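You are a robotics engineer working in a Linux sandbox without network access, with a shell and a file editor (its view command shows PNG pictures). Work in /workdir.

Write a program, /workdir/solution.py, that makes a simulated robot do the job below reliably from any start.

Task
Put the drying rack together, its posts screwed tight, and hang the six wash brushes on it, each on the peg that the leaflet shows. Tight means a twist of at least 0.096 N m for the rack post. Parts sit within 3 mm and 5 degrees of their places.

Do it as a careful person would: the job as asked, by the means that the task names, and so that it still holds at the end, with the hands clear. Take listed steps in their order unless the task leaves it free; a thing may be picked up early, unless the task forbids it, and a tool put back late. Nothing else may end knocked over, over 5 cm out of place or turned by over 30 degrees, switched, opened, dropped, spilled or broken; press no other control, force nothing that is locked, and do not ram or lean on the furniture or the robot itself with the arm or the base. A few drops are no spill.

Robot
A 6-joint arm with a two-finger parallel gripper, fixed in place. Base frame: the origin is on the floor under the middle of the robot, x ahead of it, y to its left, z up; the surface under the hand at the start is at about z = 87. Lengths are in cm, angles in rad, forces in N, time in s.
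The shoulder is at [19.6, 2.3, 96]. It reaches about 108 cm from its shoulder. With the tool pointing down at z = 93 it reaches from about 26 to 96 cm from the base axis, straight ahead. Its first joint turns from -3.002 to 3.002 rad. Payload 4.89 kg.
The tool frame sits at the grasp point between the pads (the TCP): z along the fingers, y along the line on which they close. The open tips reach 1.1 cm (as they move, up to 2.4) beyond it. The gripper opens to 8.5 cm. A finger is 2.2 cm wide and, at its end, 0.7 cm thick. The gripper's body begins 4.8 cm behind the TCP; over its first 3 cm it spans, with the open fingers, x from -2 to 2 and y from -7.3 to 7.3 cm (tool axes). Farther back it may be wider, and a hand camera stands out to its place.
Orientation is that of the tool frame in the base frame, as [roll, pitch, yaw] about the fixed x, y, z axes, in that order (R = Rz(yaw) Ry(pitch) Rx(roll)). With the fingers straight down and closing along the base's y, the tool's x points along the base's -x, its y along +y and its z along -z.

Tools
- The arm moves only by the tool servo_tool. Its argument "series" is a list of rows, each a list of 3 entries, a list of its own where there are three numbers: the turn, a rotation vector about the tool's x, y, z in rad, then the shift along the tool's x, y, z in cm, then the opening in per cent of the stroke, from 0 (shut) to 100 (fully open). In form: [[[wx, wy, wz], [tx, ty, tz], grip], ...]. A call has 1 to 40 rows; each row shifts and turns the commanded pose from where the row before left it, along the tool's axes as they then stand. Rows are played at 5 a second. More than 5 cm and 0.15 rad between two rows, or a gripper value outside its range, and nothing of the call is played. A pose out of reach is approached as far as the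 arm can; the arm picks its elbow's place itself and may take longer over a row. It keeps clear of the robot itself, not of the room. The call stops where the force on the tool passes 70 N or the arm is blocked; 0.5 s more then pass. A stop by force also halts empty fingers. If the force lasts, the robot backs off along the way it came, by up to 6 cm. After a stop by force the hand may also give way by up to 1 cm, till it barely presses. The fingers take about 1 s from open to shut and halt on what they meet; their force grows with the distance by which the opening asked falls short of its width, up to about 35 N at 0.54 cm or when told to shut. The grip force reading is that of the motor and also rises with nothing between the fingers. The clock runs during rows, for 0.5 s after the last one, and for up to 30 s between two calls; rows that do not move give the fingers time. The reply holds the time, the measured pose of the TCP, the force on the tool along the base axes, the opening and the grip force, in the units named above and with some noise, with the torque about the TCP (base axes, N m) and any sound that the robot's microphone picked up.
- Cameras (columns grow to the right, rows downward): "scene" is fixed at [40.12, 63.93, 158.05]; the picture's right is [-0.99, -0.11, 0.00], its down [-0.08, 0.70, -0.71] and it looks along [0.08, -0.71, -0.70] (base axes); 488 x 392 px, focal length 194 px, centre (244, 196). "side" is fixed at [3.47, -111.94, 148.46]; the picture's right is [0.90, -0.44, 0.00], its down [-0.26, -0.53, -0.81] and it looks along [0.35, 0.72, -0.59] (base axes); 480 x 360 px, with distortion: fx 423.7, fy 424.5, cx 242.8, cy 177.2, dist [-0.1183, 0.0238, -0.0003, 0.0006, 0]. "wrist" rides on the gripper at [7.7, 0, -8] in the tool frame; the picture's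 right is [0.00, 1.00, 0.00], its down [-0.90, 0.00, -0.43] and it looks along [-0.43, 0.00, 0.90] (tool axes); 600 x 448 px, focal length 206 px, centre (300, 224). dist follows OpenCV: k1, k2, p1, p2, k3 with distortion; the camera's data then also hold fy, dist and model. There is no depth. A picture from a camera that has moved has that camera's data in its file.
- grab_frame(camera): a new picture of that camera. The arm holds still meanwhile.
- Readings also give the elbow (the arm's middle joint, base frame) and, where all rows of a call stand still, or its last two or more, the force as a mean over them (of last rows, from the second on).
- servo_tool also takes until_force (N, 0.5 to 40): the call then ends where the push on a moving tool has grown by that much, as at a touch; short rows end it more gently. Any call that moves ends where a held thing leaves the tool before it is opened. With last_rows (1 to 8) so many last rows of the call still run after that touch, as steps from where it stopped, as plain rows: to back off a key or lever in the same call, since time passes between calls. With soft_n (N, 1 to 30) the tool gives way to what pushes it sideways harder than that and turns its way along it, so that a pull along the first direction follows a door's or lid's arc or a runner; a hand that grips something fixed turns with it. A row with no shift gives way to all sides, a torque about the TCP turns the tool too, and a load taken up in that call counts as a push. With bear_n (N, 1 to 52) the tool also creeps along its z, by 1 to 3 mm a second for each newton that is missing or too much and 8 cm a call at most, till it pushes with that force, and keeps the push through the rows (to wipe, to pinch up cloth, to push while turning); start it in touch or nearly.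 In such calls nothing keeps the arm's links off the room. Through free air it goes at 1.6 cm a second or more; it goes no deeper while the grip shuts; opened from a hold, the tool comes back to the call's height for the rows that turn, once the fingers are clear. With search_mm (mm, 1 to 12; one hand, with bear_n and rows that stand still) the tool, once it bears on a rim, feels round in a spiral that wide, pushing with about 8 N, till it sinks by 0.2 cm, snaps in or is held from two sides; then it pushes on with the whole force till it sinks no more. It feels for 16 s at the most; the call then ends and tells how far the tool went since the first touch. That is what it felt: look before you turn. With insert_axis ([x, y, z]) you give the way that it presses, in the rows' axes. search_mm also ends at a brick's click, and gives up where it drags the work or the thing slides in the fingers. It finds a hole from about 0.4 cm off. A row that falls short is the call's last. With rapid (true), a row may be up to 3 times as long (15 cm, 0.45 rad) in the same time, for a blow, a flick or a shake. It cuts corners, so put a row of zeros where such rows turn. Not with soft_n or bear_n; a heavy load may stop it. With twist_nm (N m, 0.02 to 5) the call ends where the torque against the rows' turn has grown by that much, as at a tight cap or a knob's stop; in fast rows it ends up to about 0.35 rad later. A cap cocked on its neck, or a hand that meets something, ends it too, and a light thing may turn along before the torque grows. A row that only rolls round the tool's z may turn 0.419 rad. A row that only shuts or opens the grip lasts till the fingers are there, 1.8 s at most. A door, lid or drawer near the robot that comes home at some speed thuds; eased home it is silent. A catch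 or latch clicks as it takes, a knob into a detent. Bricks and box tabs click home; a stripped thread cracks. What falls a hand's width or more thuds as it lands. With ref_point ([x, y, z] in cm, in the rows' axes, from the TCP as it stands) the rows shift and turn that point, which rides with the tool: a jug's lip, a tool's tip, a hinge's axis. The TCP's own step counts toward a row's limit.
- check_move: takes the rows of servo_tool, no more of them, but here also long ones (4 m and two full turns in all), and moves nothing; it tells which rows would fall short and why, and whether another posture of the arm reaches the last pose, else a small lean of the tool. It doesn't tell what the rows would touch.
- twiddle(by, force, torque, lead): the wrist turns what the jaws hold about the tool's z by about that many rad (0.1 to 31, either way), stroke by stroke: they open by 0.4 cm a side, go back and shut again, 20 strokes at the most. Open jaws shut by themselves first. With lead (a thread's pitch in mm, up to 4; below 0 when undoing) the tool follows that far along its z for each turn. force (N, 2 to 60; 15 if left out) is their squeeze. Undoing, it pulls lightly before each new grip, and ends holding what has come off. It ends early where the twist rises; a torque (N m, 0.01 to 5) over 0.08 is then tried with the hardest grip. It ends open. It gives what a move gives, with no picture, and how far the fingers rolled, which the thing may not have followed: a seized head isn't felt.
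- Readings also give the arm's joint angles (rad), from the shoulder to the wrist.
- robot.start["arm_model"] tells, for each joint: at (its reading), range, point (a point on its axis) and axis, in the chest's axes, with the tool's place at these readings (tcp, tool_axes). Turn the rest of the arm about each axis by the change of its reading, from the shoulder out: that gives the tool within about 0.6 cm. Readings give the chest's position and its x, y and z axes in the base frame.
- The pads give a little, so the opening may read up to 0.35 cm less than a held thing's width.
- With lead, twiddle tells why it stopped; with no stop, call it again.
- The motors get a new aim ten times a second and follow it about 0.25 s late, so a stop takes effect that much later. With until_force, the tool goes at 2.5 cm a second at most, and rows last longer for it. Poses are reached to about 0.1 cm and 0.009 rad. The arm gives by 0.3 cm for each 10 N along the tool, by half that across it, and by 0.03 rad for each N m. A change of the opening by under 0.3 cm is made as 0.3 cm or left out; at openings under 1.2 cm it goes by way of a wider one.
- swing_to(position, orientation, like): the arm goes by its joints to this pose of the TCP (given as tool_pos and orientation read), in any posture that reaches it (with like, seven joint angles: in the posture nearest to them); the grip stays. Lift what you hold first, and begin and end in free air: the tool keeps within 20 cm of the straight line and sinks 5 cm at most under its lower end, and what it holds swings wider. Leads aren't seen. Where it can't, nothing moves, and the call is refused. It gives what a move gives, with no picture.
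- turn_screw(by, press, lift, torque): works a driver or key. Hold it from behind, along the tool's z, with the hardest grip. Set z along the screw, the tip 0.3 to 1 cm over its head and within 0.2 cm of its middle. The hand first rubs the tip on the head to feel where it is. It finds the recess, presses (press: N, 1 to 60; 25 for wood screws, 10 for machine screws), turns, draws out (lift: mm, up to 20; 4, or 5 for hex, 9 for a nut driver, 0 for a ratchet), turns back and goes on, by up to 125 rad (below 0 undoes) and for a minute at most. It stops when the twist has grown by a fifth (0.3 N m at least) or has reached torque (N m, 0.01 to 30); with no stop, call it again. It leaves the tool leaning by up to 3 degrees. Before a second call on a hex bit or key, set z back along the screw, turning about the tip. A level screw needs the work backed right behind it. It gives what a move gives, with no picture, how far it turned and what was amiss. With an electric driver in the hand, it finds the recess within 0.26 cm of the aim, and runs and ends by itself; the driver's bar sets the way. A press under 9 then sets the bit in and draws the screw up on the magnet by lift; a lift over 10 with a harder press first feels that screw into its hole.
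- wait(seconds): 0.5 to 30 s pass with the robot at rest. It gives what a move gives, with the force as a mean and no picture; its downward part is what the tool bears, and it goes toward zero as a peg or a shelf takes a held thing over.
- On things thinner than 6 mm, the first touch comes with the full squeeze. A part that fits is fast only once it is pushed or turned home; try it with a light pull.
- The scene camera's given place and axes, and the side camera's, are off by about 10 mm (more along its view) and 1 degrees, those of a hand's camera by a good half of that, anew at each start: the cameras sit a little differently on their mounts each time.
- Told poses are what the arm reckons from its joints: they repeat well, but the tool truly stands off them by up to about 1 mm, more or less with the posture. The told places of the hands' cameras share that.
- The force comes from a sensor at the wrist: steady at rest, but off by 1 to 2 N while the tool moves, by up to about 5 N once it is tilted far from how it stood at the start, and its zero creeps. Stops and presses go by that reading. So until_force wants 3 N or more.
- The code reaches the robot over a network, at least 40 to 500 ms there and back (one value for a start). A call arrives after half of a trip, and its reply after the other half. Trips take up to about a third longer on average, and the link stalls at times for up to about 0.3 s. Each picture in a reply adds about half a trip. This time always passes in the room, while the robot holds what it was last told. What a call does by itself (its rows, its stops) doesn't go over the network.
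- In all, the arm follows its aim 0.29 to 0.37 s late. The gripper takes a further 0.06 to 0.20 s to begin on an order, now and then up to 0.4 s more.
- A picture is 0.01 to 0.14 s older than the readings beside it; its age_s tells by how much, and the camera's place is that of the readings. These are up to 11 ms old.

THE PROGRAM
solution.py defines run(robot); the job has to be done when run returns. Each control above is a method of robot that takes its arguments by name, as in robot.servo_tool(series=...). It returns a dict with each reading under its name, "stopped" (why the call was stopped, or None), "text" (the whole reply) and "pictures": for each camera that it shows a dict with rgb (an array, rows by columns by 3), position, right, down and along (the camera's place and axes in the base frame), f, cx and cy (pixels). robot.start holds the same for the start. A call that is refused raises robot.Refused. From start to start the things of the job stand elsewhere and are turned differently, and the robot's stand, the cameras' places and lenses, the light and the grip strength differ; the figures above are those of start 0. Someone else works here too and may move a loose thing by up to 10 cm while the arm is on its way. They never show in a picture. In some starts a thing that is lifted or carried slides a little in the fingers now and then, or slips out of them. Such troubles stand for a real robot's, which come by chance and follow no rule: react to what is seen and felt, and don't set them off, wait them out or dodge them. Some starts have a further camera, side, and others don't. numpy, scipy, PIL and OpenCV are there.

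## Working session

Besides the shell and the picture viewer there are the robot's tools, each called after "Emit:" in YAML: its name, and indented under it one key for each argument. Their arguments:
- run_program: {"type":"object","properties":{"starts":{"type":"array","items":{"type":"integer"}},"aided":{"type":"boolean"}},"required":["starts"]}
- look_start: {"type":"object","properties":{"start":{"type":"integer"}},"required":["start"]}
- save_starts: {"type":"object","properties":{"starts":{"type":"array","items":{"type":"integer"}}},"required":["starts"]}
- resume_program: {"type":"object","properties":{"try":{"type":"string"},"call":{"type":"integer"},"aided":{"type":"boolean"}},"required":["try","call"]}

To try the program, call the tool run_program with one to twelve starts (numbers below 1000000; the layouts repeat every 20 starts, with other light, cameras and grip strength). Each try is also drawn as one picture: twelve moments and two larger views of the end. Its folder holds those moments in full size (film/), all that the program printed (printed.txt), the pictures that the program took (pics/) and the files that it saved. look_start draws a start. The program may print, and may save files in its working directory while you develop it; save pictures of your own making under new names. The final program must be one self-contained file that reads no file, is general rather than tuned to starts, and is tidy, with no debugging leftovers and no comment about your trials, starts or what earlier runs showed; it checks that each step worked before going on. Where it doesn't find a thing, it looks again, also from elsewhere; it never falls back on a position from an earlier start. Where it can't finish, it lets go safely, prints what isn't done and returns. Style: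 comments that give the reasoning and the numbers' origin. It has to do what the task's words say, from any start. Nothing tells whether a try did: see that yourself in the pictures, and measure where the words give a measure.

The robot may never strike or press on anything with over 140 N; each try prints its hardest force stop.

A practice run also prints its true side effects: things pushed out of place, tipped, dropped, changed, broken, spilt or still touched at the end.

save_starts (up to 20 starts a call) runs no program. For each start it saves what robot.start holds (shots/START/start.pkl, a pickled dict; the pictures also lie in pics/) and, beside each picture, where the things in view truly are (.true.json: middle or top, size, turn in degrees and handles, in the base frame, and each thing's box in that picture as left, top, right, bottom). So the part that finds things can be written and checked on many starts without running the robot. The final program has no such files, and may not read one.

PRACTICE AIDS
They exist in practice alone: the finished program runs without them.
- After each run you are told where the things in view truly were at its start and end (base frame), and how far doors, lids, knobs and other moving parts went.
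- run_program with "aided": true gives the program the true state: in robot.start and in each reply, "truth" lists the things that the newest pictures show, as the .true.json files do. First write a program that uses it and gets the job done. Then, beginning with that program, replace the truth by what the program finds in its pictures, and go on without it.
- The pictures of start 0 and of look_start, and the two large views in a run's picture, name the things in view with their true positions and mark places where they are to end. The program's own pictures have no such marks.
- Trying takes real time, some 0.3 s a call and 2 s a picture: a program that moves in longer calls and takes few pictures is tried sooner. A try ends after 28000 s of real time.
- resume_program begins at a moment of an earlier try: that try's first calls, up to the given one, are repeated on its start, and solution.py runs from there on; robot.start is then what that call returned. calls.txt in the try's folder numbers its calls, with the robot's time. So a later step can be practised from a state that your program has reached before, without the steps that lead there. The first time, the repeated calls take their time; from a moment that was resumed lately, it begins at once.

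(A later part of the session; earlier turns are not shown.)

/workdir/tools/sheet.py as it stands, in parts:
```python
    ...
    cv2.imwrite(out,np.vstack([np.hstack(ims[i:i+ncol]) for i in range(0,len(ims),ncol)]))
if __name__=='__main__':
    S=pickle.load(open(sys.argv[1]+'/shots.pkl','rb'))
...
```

View /workdir/my/leaf.png

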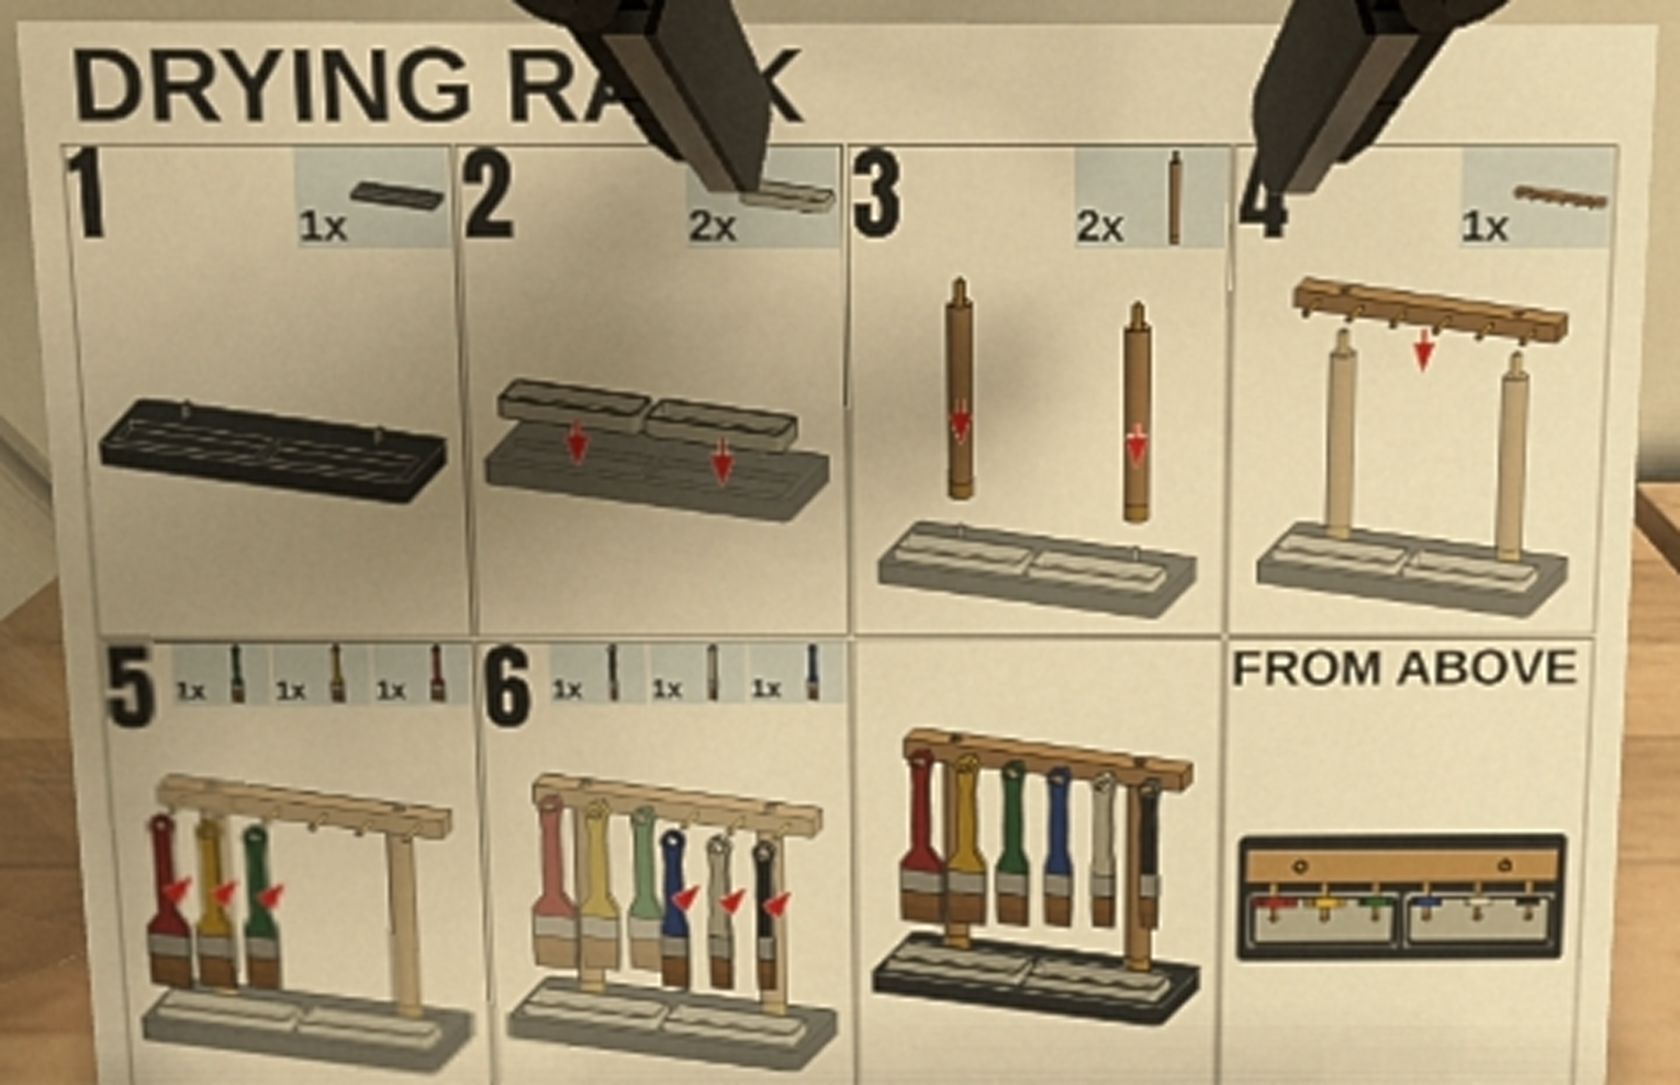

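View /workdir/my/s.png

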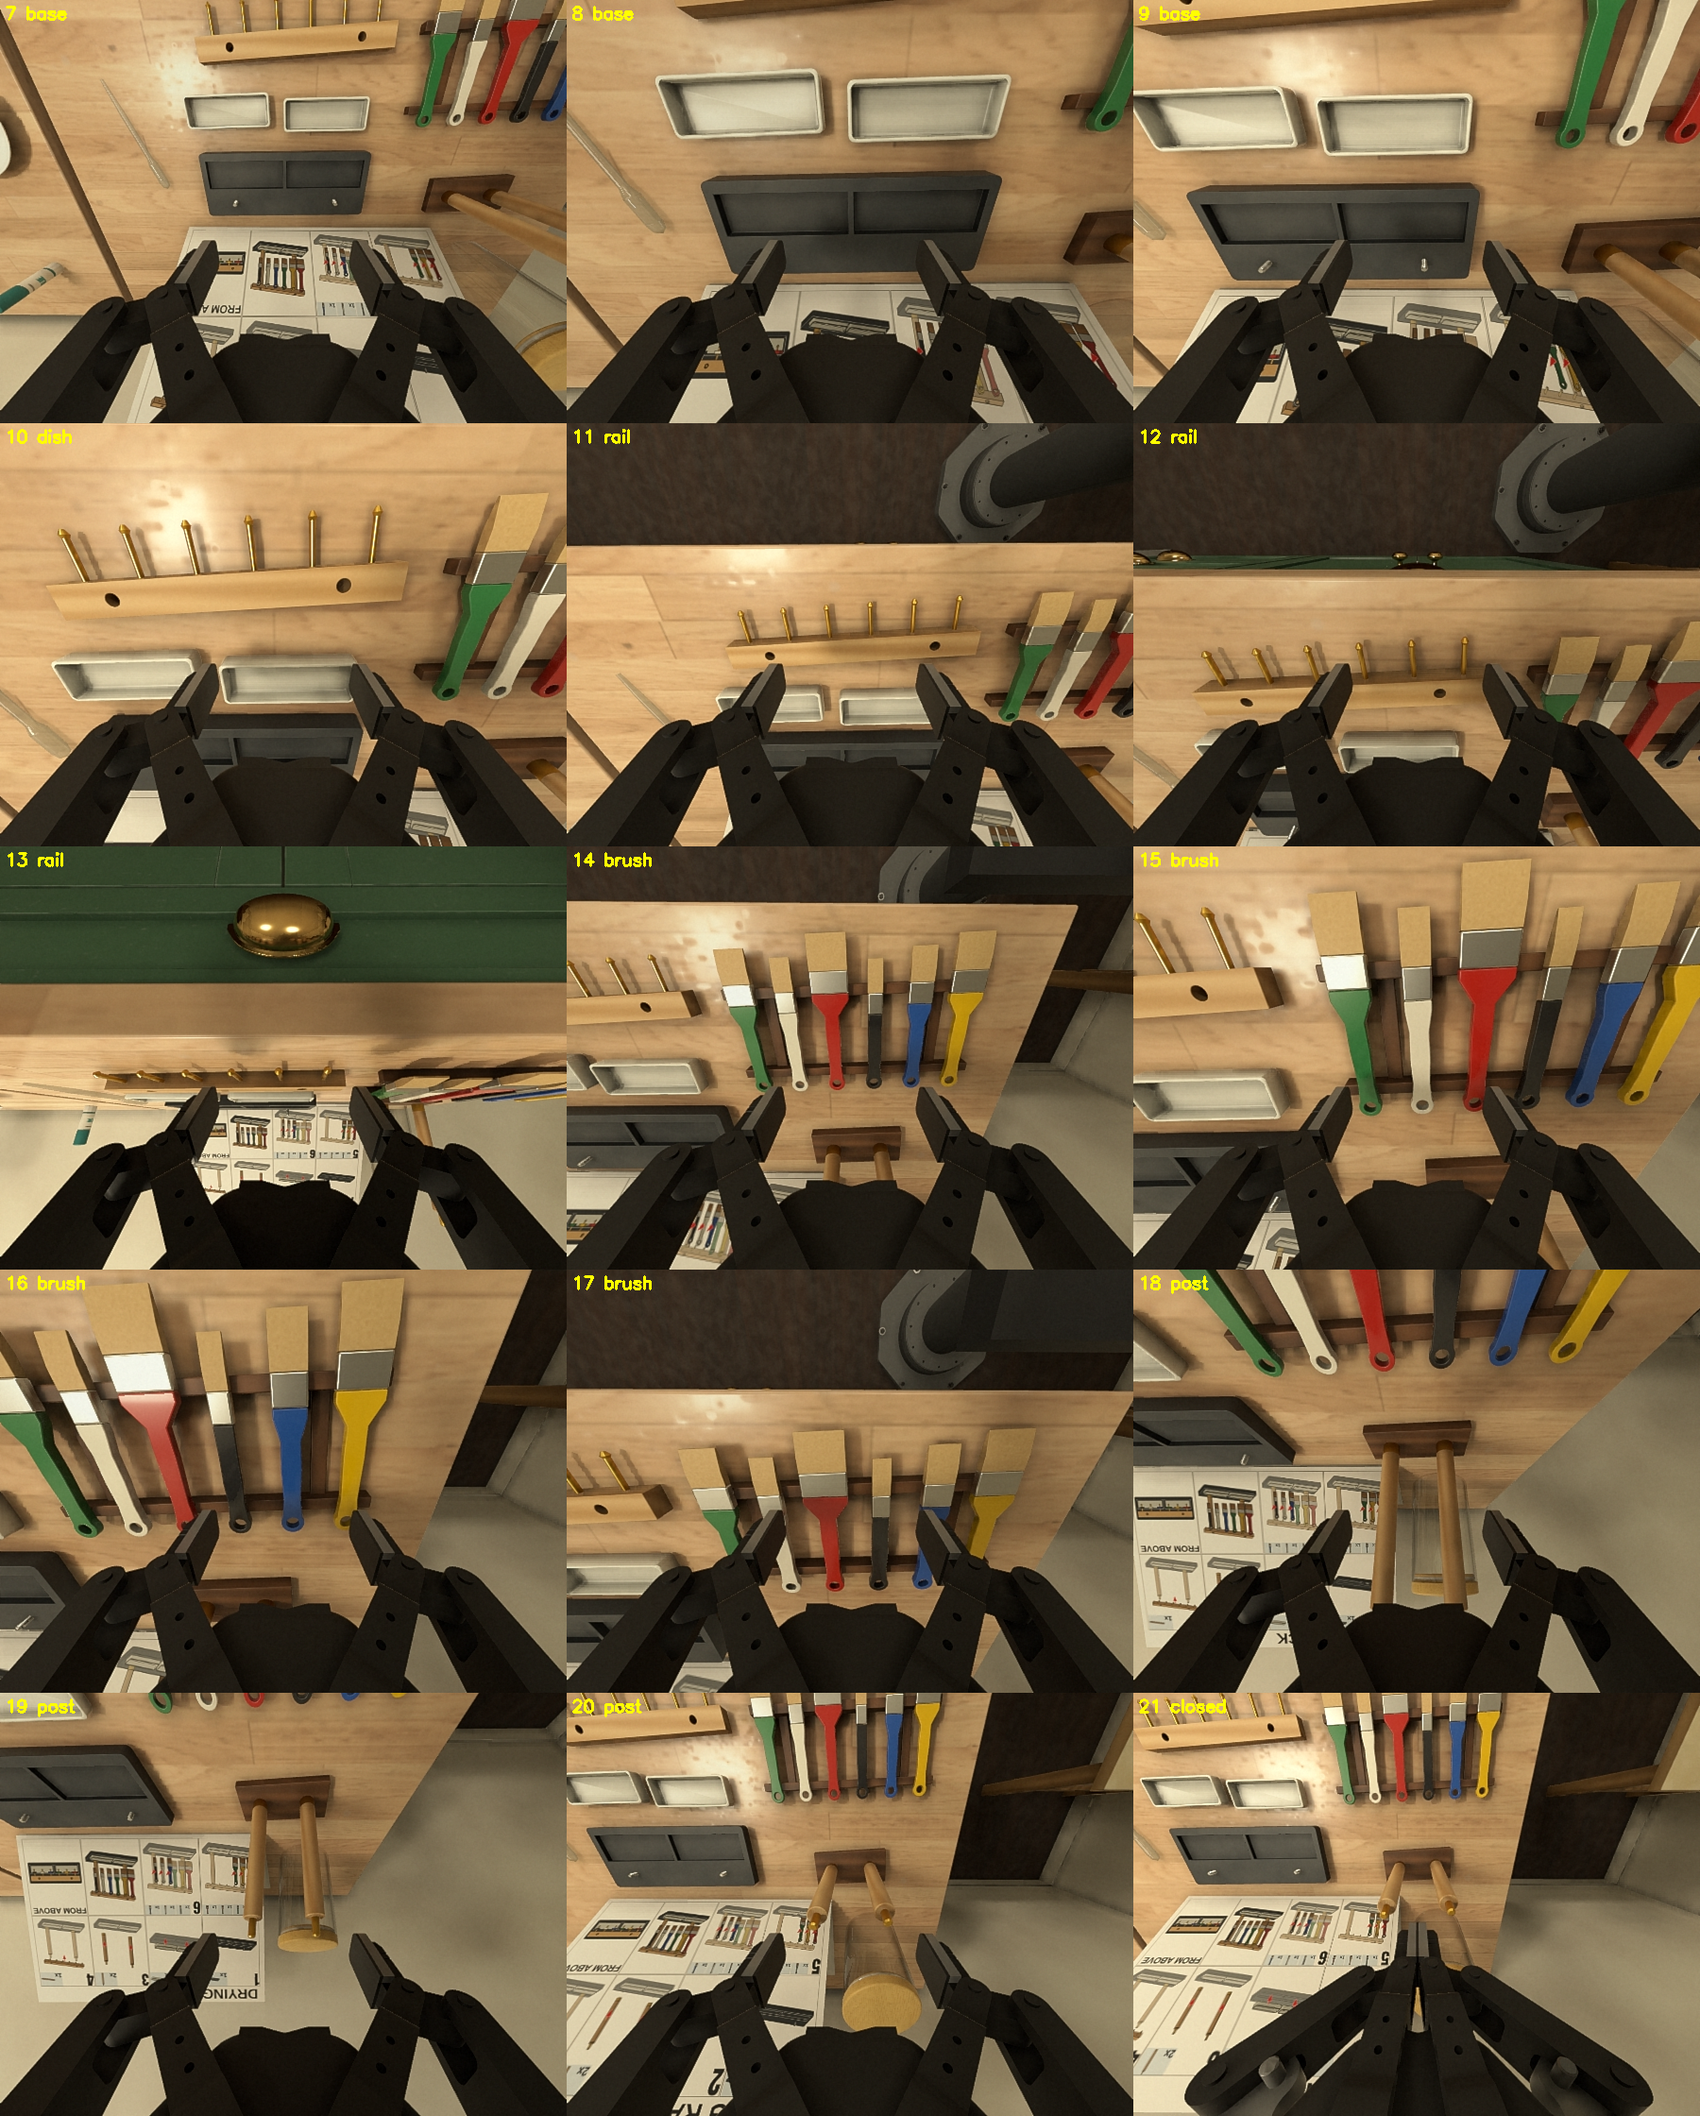

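```bash
cd /workdir; cat > tools/ba0.py <<'E'
import pickle,cv2,numpy as np,sys,time
from scipy.spatial.transform import Rotation as Ro
from scipy.optimize import least_squares
np.set_printoptions(precision=4,suppress=True,linewidth=200)
S=pickle.load(open(sys.argv[1]+'/shots.pkl','rb'))
def pose(s):
    c=s['pic']; M=np.array([c['right'],c['down'],c['along']]).T
    u,_,v=np.linalg.svd(M); return u@v,np.array(c['position'])
for s in S:
    Rc,pc=pose(s); print(s['tag'],s['R'].T@(pc-s['p']),Ro.from_matrix(s['R'].T@Rc).as_rotvec(),s['pic']['age_s'])
sift=cv2.SIFT_create(2000,contrastThreshold=0.015,enable_precise_upscale=True)
F=[]
for s in S:
    g=cv2.cvtColor(s['pic']['rgb'],cv2.COLOR_RGB2GRAY)
    m=np.full(g.shape,255,np.uint8); m[250:]=0
    k,d=sift.detectAndCompute(g,m)
    uv=np.array([a.pt for a in k]); F.append((uv,d))
pairs=[]
bf=cv2.BFMatcher()
for i in range(len(S)):
    for j in range(i):
        mm=[a for a,b in bf.knnMatch(F[i][1],F[j][1],k=2) if a.distance<0.7*b.distance]
        if len(mm)>15: pairs.append((i,j,F[i][0][[a.queryIdx for a in mm]],F[j][0][[a.trainIdx for a in mm]]))
print(len(pairs),sum(len(p[2]) for p in pairs))
P=[pose(s) for s in S]
def res(x,ret=False):
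    out=[];pts=[]
    dR=Ro.from_rotvec(x[3:6]).as_matrix()
    f=206.4+x[6]; c=np.array([300,224])+x[7:9]
    for i,j,a,b in pairs:
        def rays(k,uv):
            R,p=P[k]; d=np.c_[(uv-c)/f,np.ones(len(uv))]@(R@dR).T
            return p+R@x[:3],d/np.linalg.norm(d,axis=1)[:,None]
        o1,d1=rays(i,a);o2,d2=rays(j,b)
        t=o2-o1; t/=np.linalg.norm(t)
        n1=np.cross(t,d1);n2=np.cross(t,d2)
        e=(n1*d2).sum(1)/np.sqrt((n1**2).sum(1)+(n2**2).sum(1))
        out.append(e*f)
        if ret:
            n=np.cross(d1,d2); s_=(np.cross(o2-o1,d2)*n).sum(1)/(n*n).sum(1); pts.append(np.c_[o1+d1*s_[:,None],np.linalg.norm(n,axis=1)])
    if ret: return np.concatenate(out),np.vstack(pts)
    return np.concatenate(out)
for free in (6,9):
    x=np.zeros(9)
    if free==6: x[7:9]=-0.5
    for sc in (5,1,0.3):
        r=least_squares(lambda y:res(np.r_[y,x[free:]]),x[:free],loss='cauchy',f_scale=sc,x_scale=[1,1,1,.02,.02,.02,1,1,1][:free]); x[:free]=r.x
    e,pts=res(x,True); print(x,np.median(abs(e)),(abs(e)<.5).mean())
    z=pts[(abs(e)<.3)&(pts[:,3]>.25),2]; h,b=np.histogram(z,np.arange(86,90,.1)); print(dict(zip(np.round(b,1).tolist(),h.tolist())))
E
python3 tools/ba0.py runs/003_start0
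```

```text
over [ 7.71    0.1058 -7.9698] [-0.3483 -0.3484  1.5427] 0.041
leaf-50_103 [ 7.7271  0.1165 -7.9703] [-0.3482 -0.3494  1.5429] 0.029
leaf-50_112 [ 7.7173  0.0886 -7.9735] [-0.3483 -0.348   1.5422] 0.044
leaf-62_103 [ 7.7087  0.1176 -7.9854] [-0.3473 -0.3492  1.5425] 0.042
leaf-62_112 [ 7.7     0.0802 -7.9777] [-0.3489 -0.3489  1.5427] 0.031
leaf-74_103 [ 7.7064  0.0902 -7.9803] [-0.3487 -0.3471  1.5429] 0.03
leaf-74_112 [ 7.7283  0.0564 -7.9924] [-0.3492 -0.347   1.5422] 0.028
base [ 7.6796  0.0889 -7.9804] [-0.348  -0.3471  1.5435] 0.027
base [ 7.7225  0.1074 -7.969 ] [-0.3482 -0.3499  1.5435] 0.025
base [ 7.6942  0.0826 -7.964 ] [-0.3484 -0.3484  1.5425] 0.048
dish [ 7.7077  0.0929 -7.9624] [-0.3485 -0.3474  1.543 ] 0.037
rail [ 7.6865  0.0898 -7.9645] [-0.3486 -0.3492  1.5428] 0.026
rail [ 7.6999  0.0595 -7.9901] [-0.3484 -0.3475  1.5418] 0.024
rail [ 7.7198  0.0666 -8.0042] [-0.3502 -0.3476  1.5422] 0.023
brush [ 7.7179  0.0607 -7.961 ] [-0.3487 -0.3469  1.5428] 0.029
brush [ 7.7063  0.0952 -7.9858] [-0.3486 -0.3495  1.5422] 0.028
brush [ 7.7198  0.0833 -7.9793] [-0.3494 -0.3474  1.5437] 0.027
brush [ 7.6596  0.1248 -7.9702] [-0.3476 -0.3474  1.5433] 0.026
post [ 7.7144  0.087  -7.9915] [-0.349  -0.3488  1.5427] 0.034
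post [ 7.6908  0.066  -7.9997] [-0.3475 -0.3474  1.5427] 0.033
post [ 7.6338  0.0748 -7.9654] [-0.3481 -0.3471  1.5426] 0.042
closed [ 7.7019  0.0745 -7.9596] [-0.3485 -0.3483  1.5433] 0.044
73 5771
[ 0.1542  0.4428 -1.0041  0.0005 -0.0012 -0.0012  0.     -0.5    -0.5   ] 0.12799268104383066 0.7328019407381736
{86.0: 0, 86.1: 1, 86.2: 1, 86.3: 0, 86.4: 0, 86.5: 0, 86.6: 0, 86.7: 5, 86.8: 25, 86.9: 32, 87.0: 34, 87.1: 9, 87.2: 2, 87.3: 3, 87.4: 0, 87.5: 0, 87.6: 2, 87.7: 1, 87.8: 0, 87.9: 0, 88.0: 1, 88.1: 5, 88.2: 2, 88.3: 5, 88.4: 5, 88.5: 7, 88.6: 2, 88.7: 1, 88.8: 2, 88.9: 8, 89.0: 14, 89.1: 3, 89.2: 6, 89.3: 8, 89.4: 9, 89.5: 2, 89.6: 3, 89.7: 1, 89.8: 42}
[ -14.6068   -1.7166   29.9254    0.0256    0.0838    0.0057 -206.4    -119.3508    4.3168] 4.361336583034339e-15 1.0
{86.0: 52, 86.1: 33, 86.2: 47, 86.3: 31, 86.4: 32, 86.5: 48, 86.6: 59, 86.7: 32, 86.8: 23, 86.9: 31, 87.0: 41, 87.1: 26, 87.2: 33, 87.3: 39, 87.4: 41, 87.5: 28, 87.6: 27, 87.7: 23, 87.8: 25, 87.9: 35, 88.0: 35, 88.1: 30, 88.2: 34, 88.3: 37, 88.4: 34, 88.5: 24, 88.6: 29, 88.7: 40, 88.8: 29, 88.9: 31, 89.0: 26, 89.1: 41, 89.2: 21, 89.3: 24, 89.4: 17, 89.5: 15, 89.6: 20, 89.7: 25, 89.8: 11}
```

```bash
cd /workdir; cat > tools/crop.py <<'E'
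import sys,pickle,cv2,numpy as np
# crop.py run "[(i,x0,y0,x1,y1),...]" scale ncol
S=pickle.load(open(sys.argv[1]+'/shots.pkl','rb'))
fx=float(sys.argv[3]); ims=[]
for i,x0,y0,x1,y1 in eval(sys.argv[2]):
    im=S[i]['pic']['rgb'][y0:y1,x0:x1,::-1]
    if len(sys.argv)>5: im=(255*(im/255.)**float(sys.argv[5])).astype(np.uint8)
    im=cv2.resize(im,None,fx=fx,fy=fx,interpolation=cv2.INTER_CUBIC)
    cv2.putText(im,f"{i} ({x0},{y0})",(5,20),0,.6,(0,255,255),2); ims.append(im)
H=max(i.shape[0] for i in ims);W=max(i.shape[1] for i in ims)
ims=[cv2.copyMakeBorder(i,0,H-i.shape[0],0,W-i.shape[1],0) for i in ims]
n=int(sys.argv[4])
while len(ims)%n: ims.append(np.zeros_like(ims[0]))
cv2.imwrite('my/c.png',np.vstack([np.hstack(ims[i:i+n]) for i in range(0,len(ims),n)]))
E
python3 tools/crop.py runs/003_start0 "[(10,240,70,440,220),(9,190,180,390,330),(15,200,10,400,160),(15,200,150,400,300),(13,180,190,380,290),(19,200,170,400,290)]" 4.5 2
```

```text
(no output)
```

View /workdir/my/c.png

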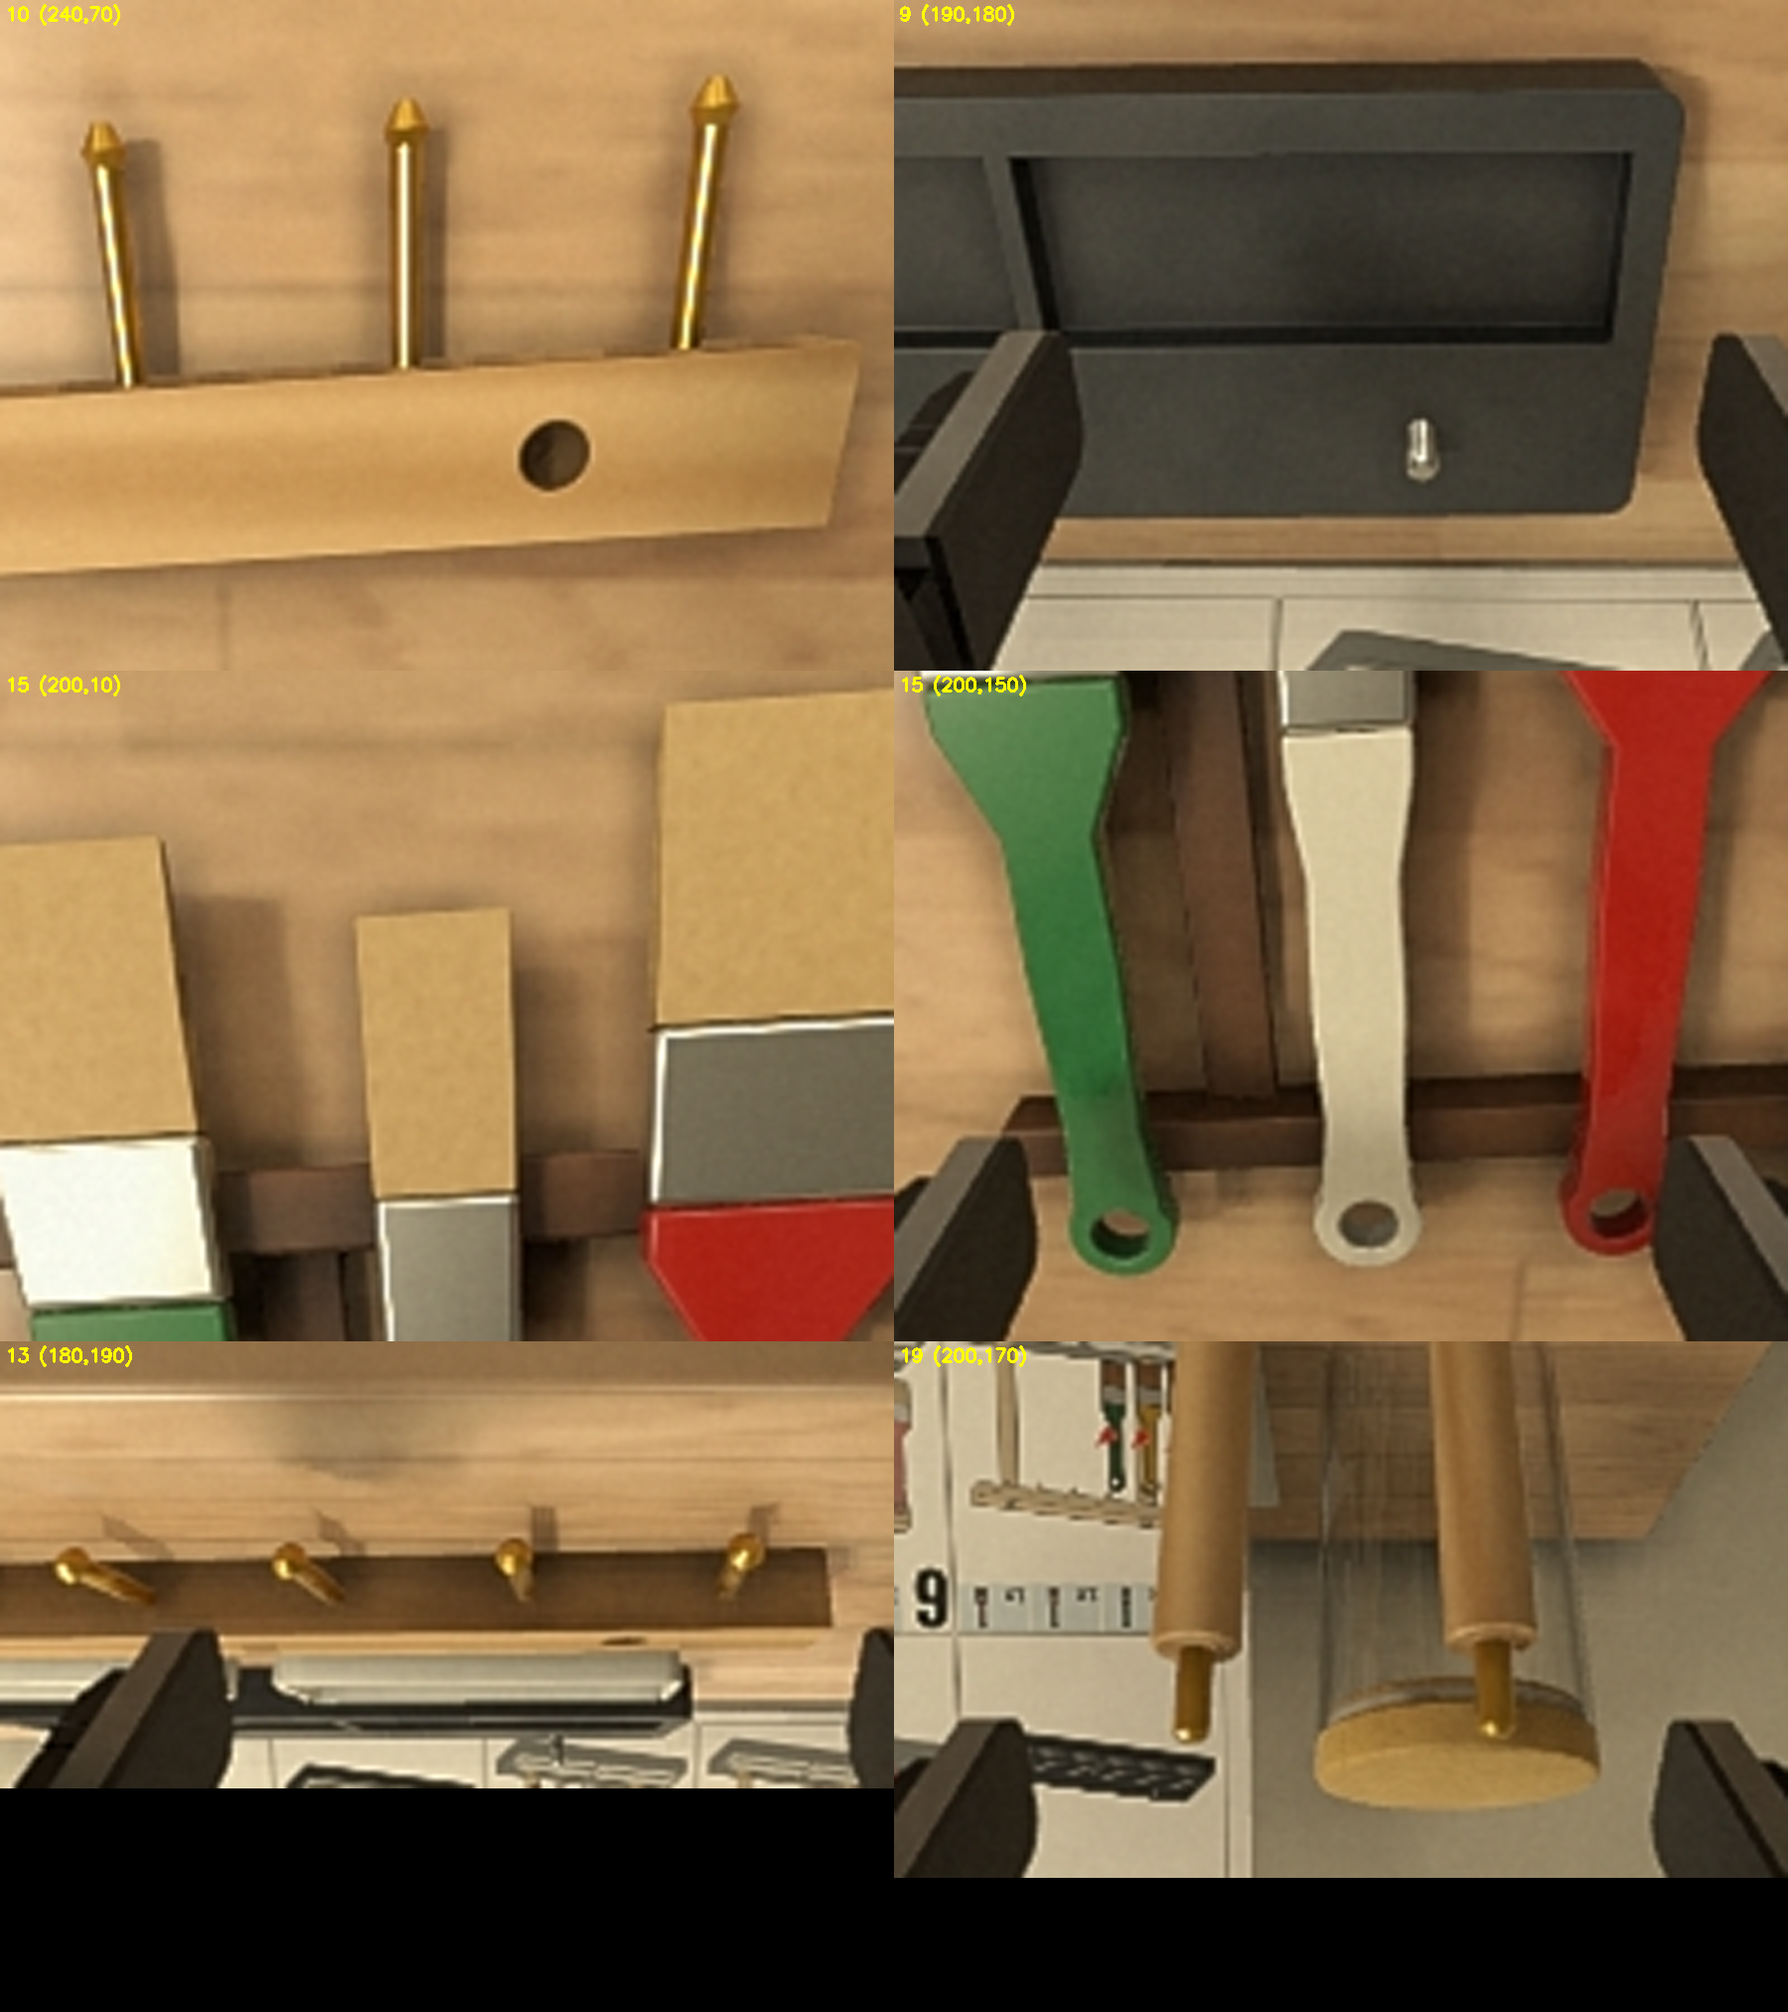

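```bash
cd /workdir; cat > tools/ortho.py <<'E'
import pickle,cv2,numpy as np
from scipy.spatial.transform import Rotation as Ro
def cam(s,x):
    c=s['pic']; M=np.array([c['right'],c['down'],c['along']]).T
    u,_,v=np.linalg.svd(M); R=u@v
    return R@Ro.from_rotvec(x[3:6]).as_matrix(),np.array(c['position'])+R@np.array(x[:3])
def ortho(s,x,o,ex,ey,ra,rb,k,gamma=1,step=1):
    R,p=cam(s,x)
    a,b=np.meshgrid(np.arange(ra[0],ra[1],1/k),np.arange(rb[0],rb[1],1/k))
    P=np.array(o)+a[...,None]*np.array(ex)+b[...,None]*np.array(ey)
    q=(P-p)@R; uv=(q[...,:2]/q[...,2:]*206.4+[299.5,223.5]).astype(np.float32)
    im=cv2.remap(s['pic']['rgb'][:,:,::-1],uv[...,0],uv[...,1],cv2.INTER_CUBIC)
    im=(255*(im/255.)**gamma).astype(np.uint8)
    for i in np.arange(np.ceil(ra[0]),ra[1],step):
        for j in np.arange(np.ceil(rb[0]),rb[1],step):
            cv2.circle(im,(int(round((i-ra[0])*k)),int(round((j-rb[0])*k))),1,(255,255,0),-1)
        cv2.putText(im,f'{i:g}',(int((i-ra[0])*k)-5,12),0,.4,(255,0,0),1)
    for j in np.arange(np.ceil(rb[0]),rb[1],step): cv2.putText(im,f'{j:g}',(2,int((j-rb[0])*k)+4),0,.4,(255,0,0),1)
    return im
def ax(deg):
    a=np.radians(deg); return [np.cos(a),np.sin(a),0],[np.sin(a),-np.cos(a),0]
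def stack(ims,out):
    W=max(i.shape[1] for i in ims)
    cv2.imwrite(out,np.vstack([cv2.copyMakeBorder(i,0,2,0,W-i.shape[1],0) for i in ims]))
if __name__=='__main__':
    S=pickle.load(open('runs/003_start0/shots.pkl','rb'))
    X=[0.1542,0.4428,-1.0041,0.0005,-0.0012,-0.0012]
    stack([ortho(S[9],X,[46.4,-61.9,89.0],*ax(-89),(-13,13),(-5.5,5.5),60,.6),
     ortho(S[10],X,[27.7,-60.9,88.6],*ax(-86),(-13,13),(-3.5,3.5),60),
     ortho(S[9],X,[36.7,-56.6,88.7],*ax(-89),(-7,7),(-3,3),60)],'my/o.png')
    stack([ortho(S[15],X,[30.3,-35.8,88.85],*ax(3),(-8.5,8.5),(-2.2,10.5),80),ortho(S[16],X,[30.5,-27.6,88.85],*ax(3),(-8.5,8.5),(-6,5.5),80)],'my/o2.png')
E
python3 tools/ortho.py
```

```text
(no output)
```

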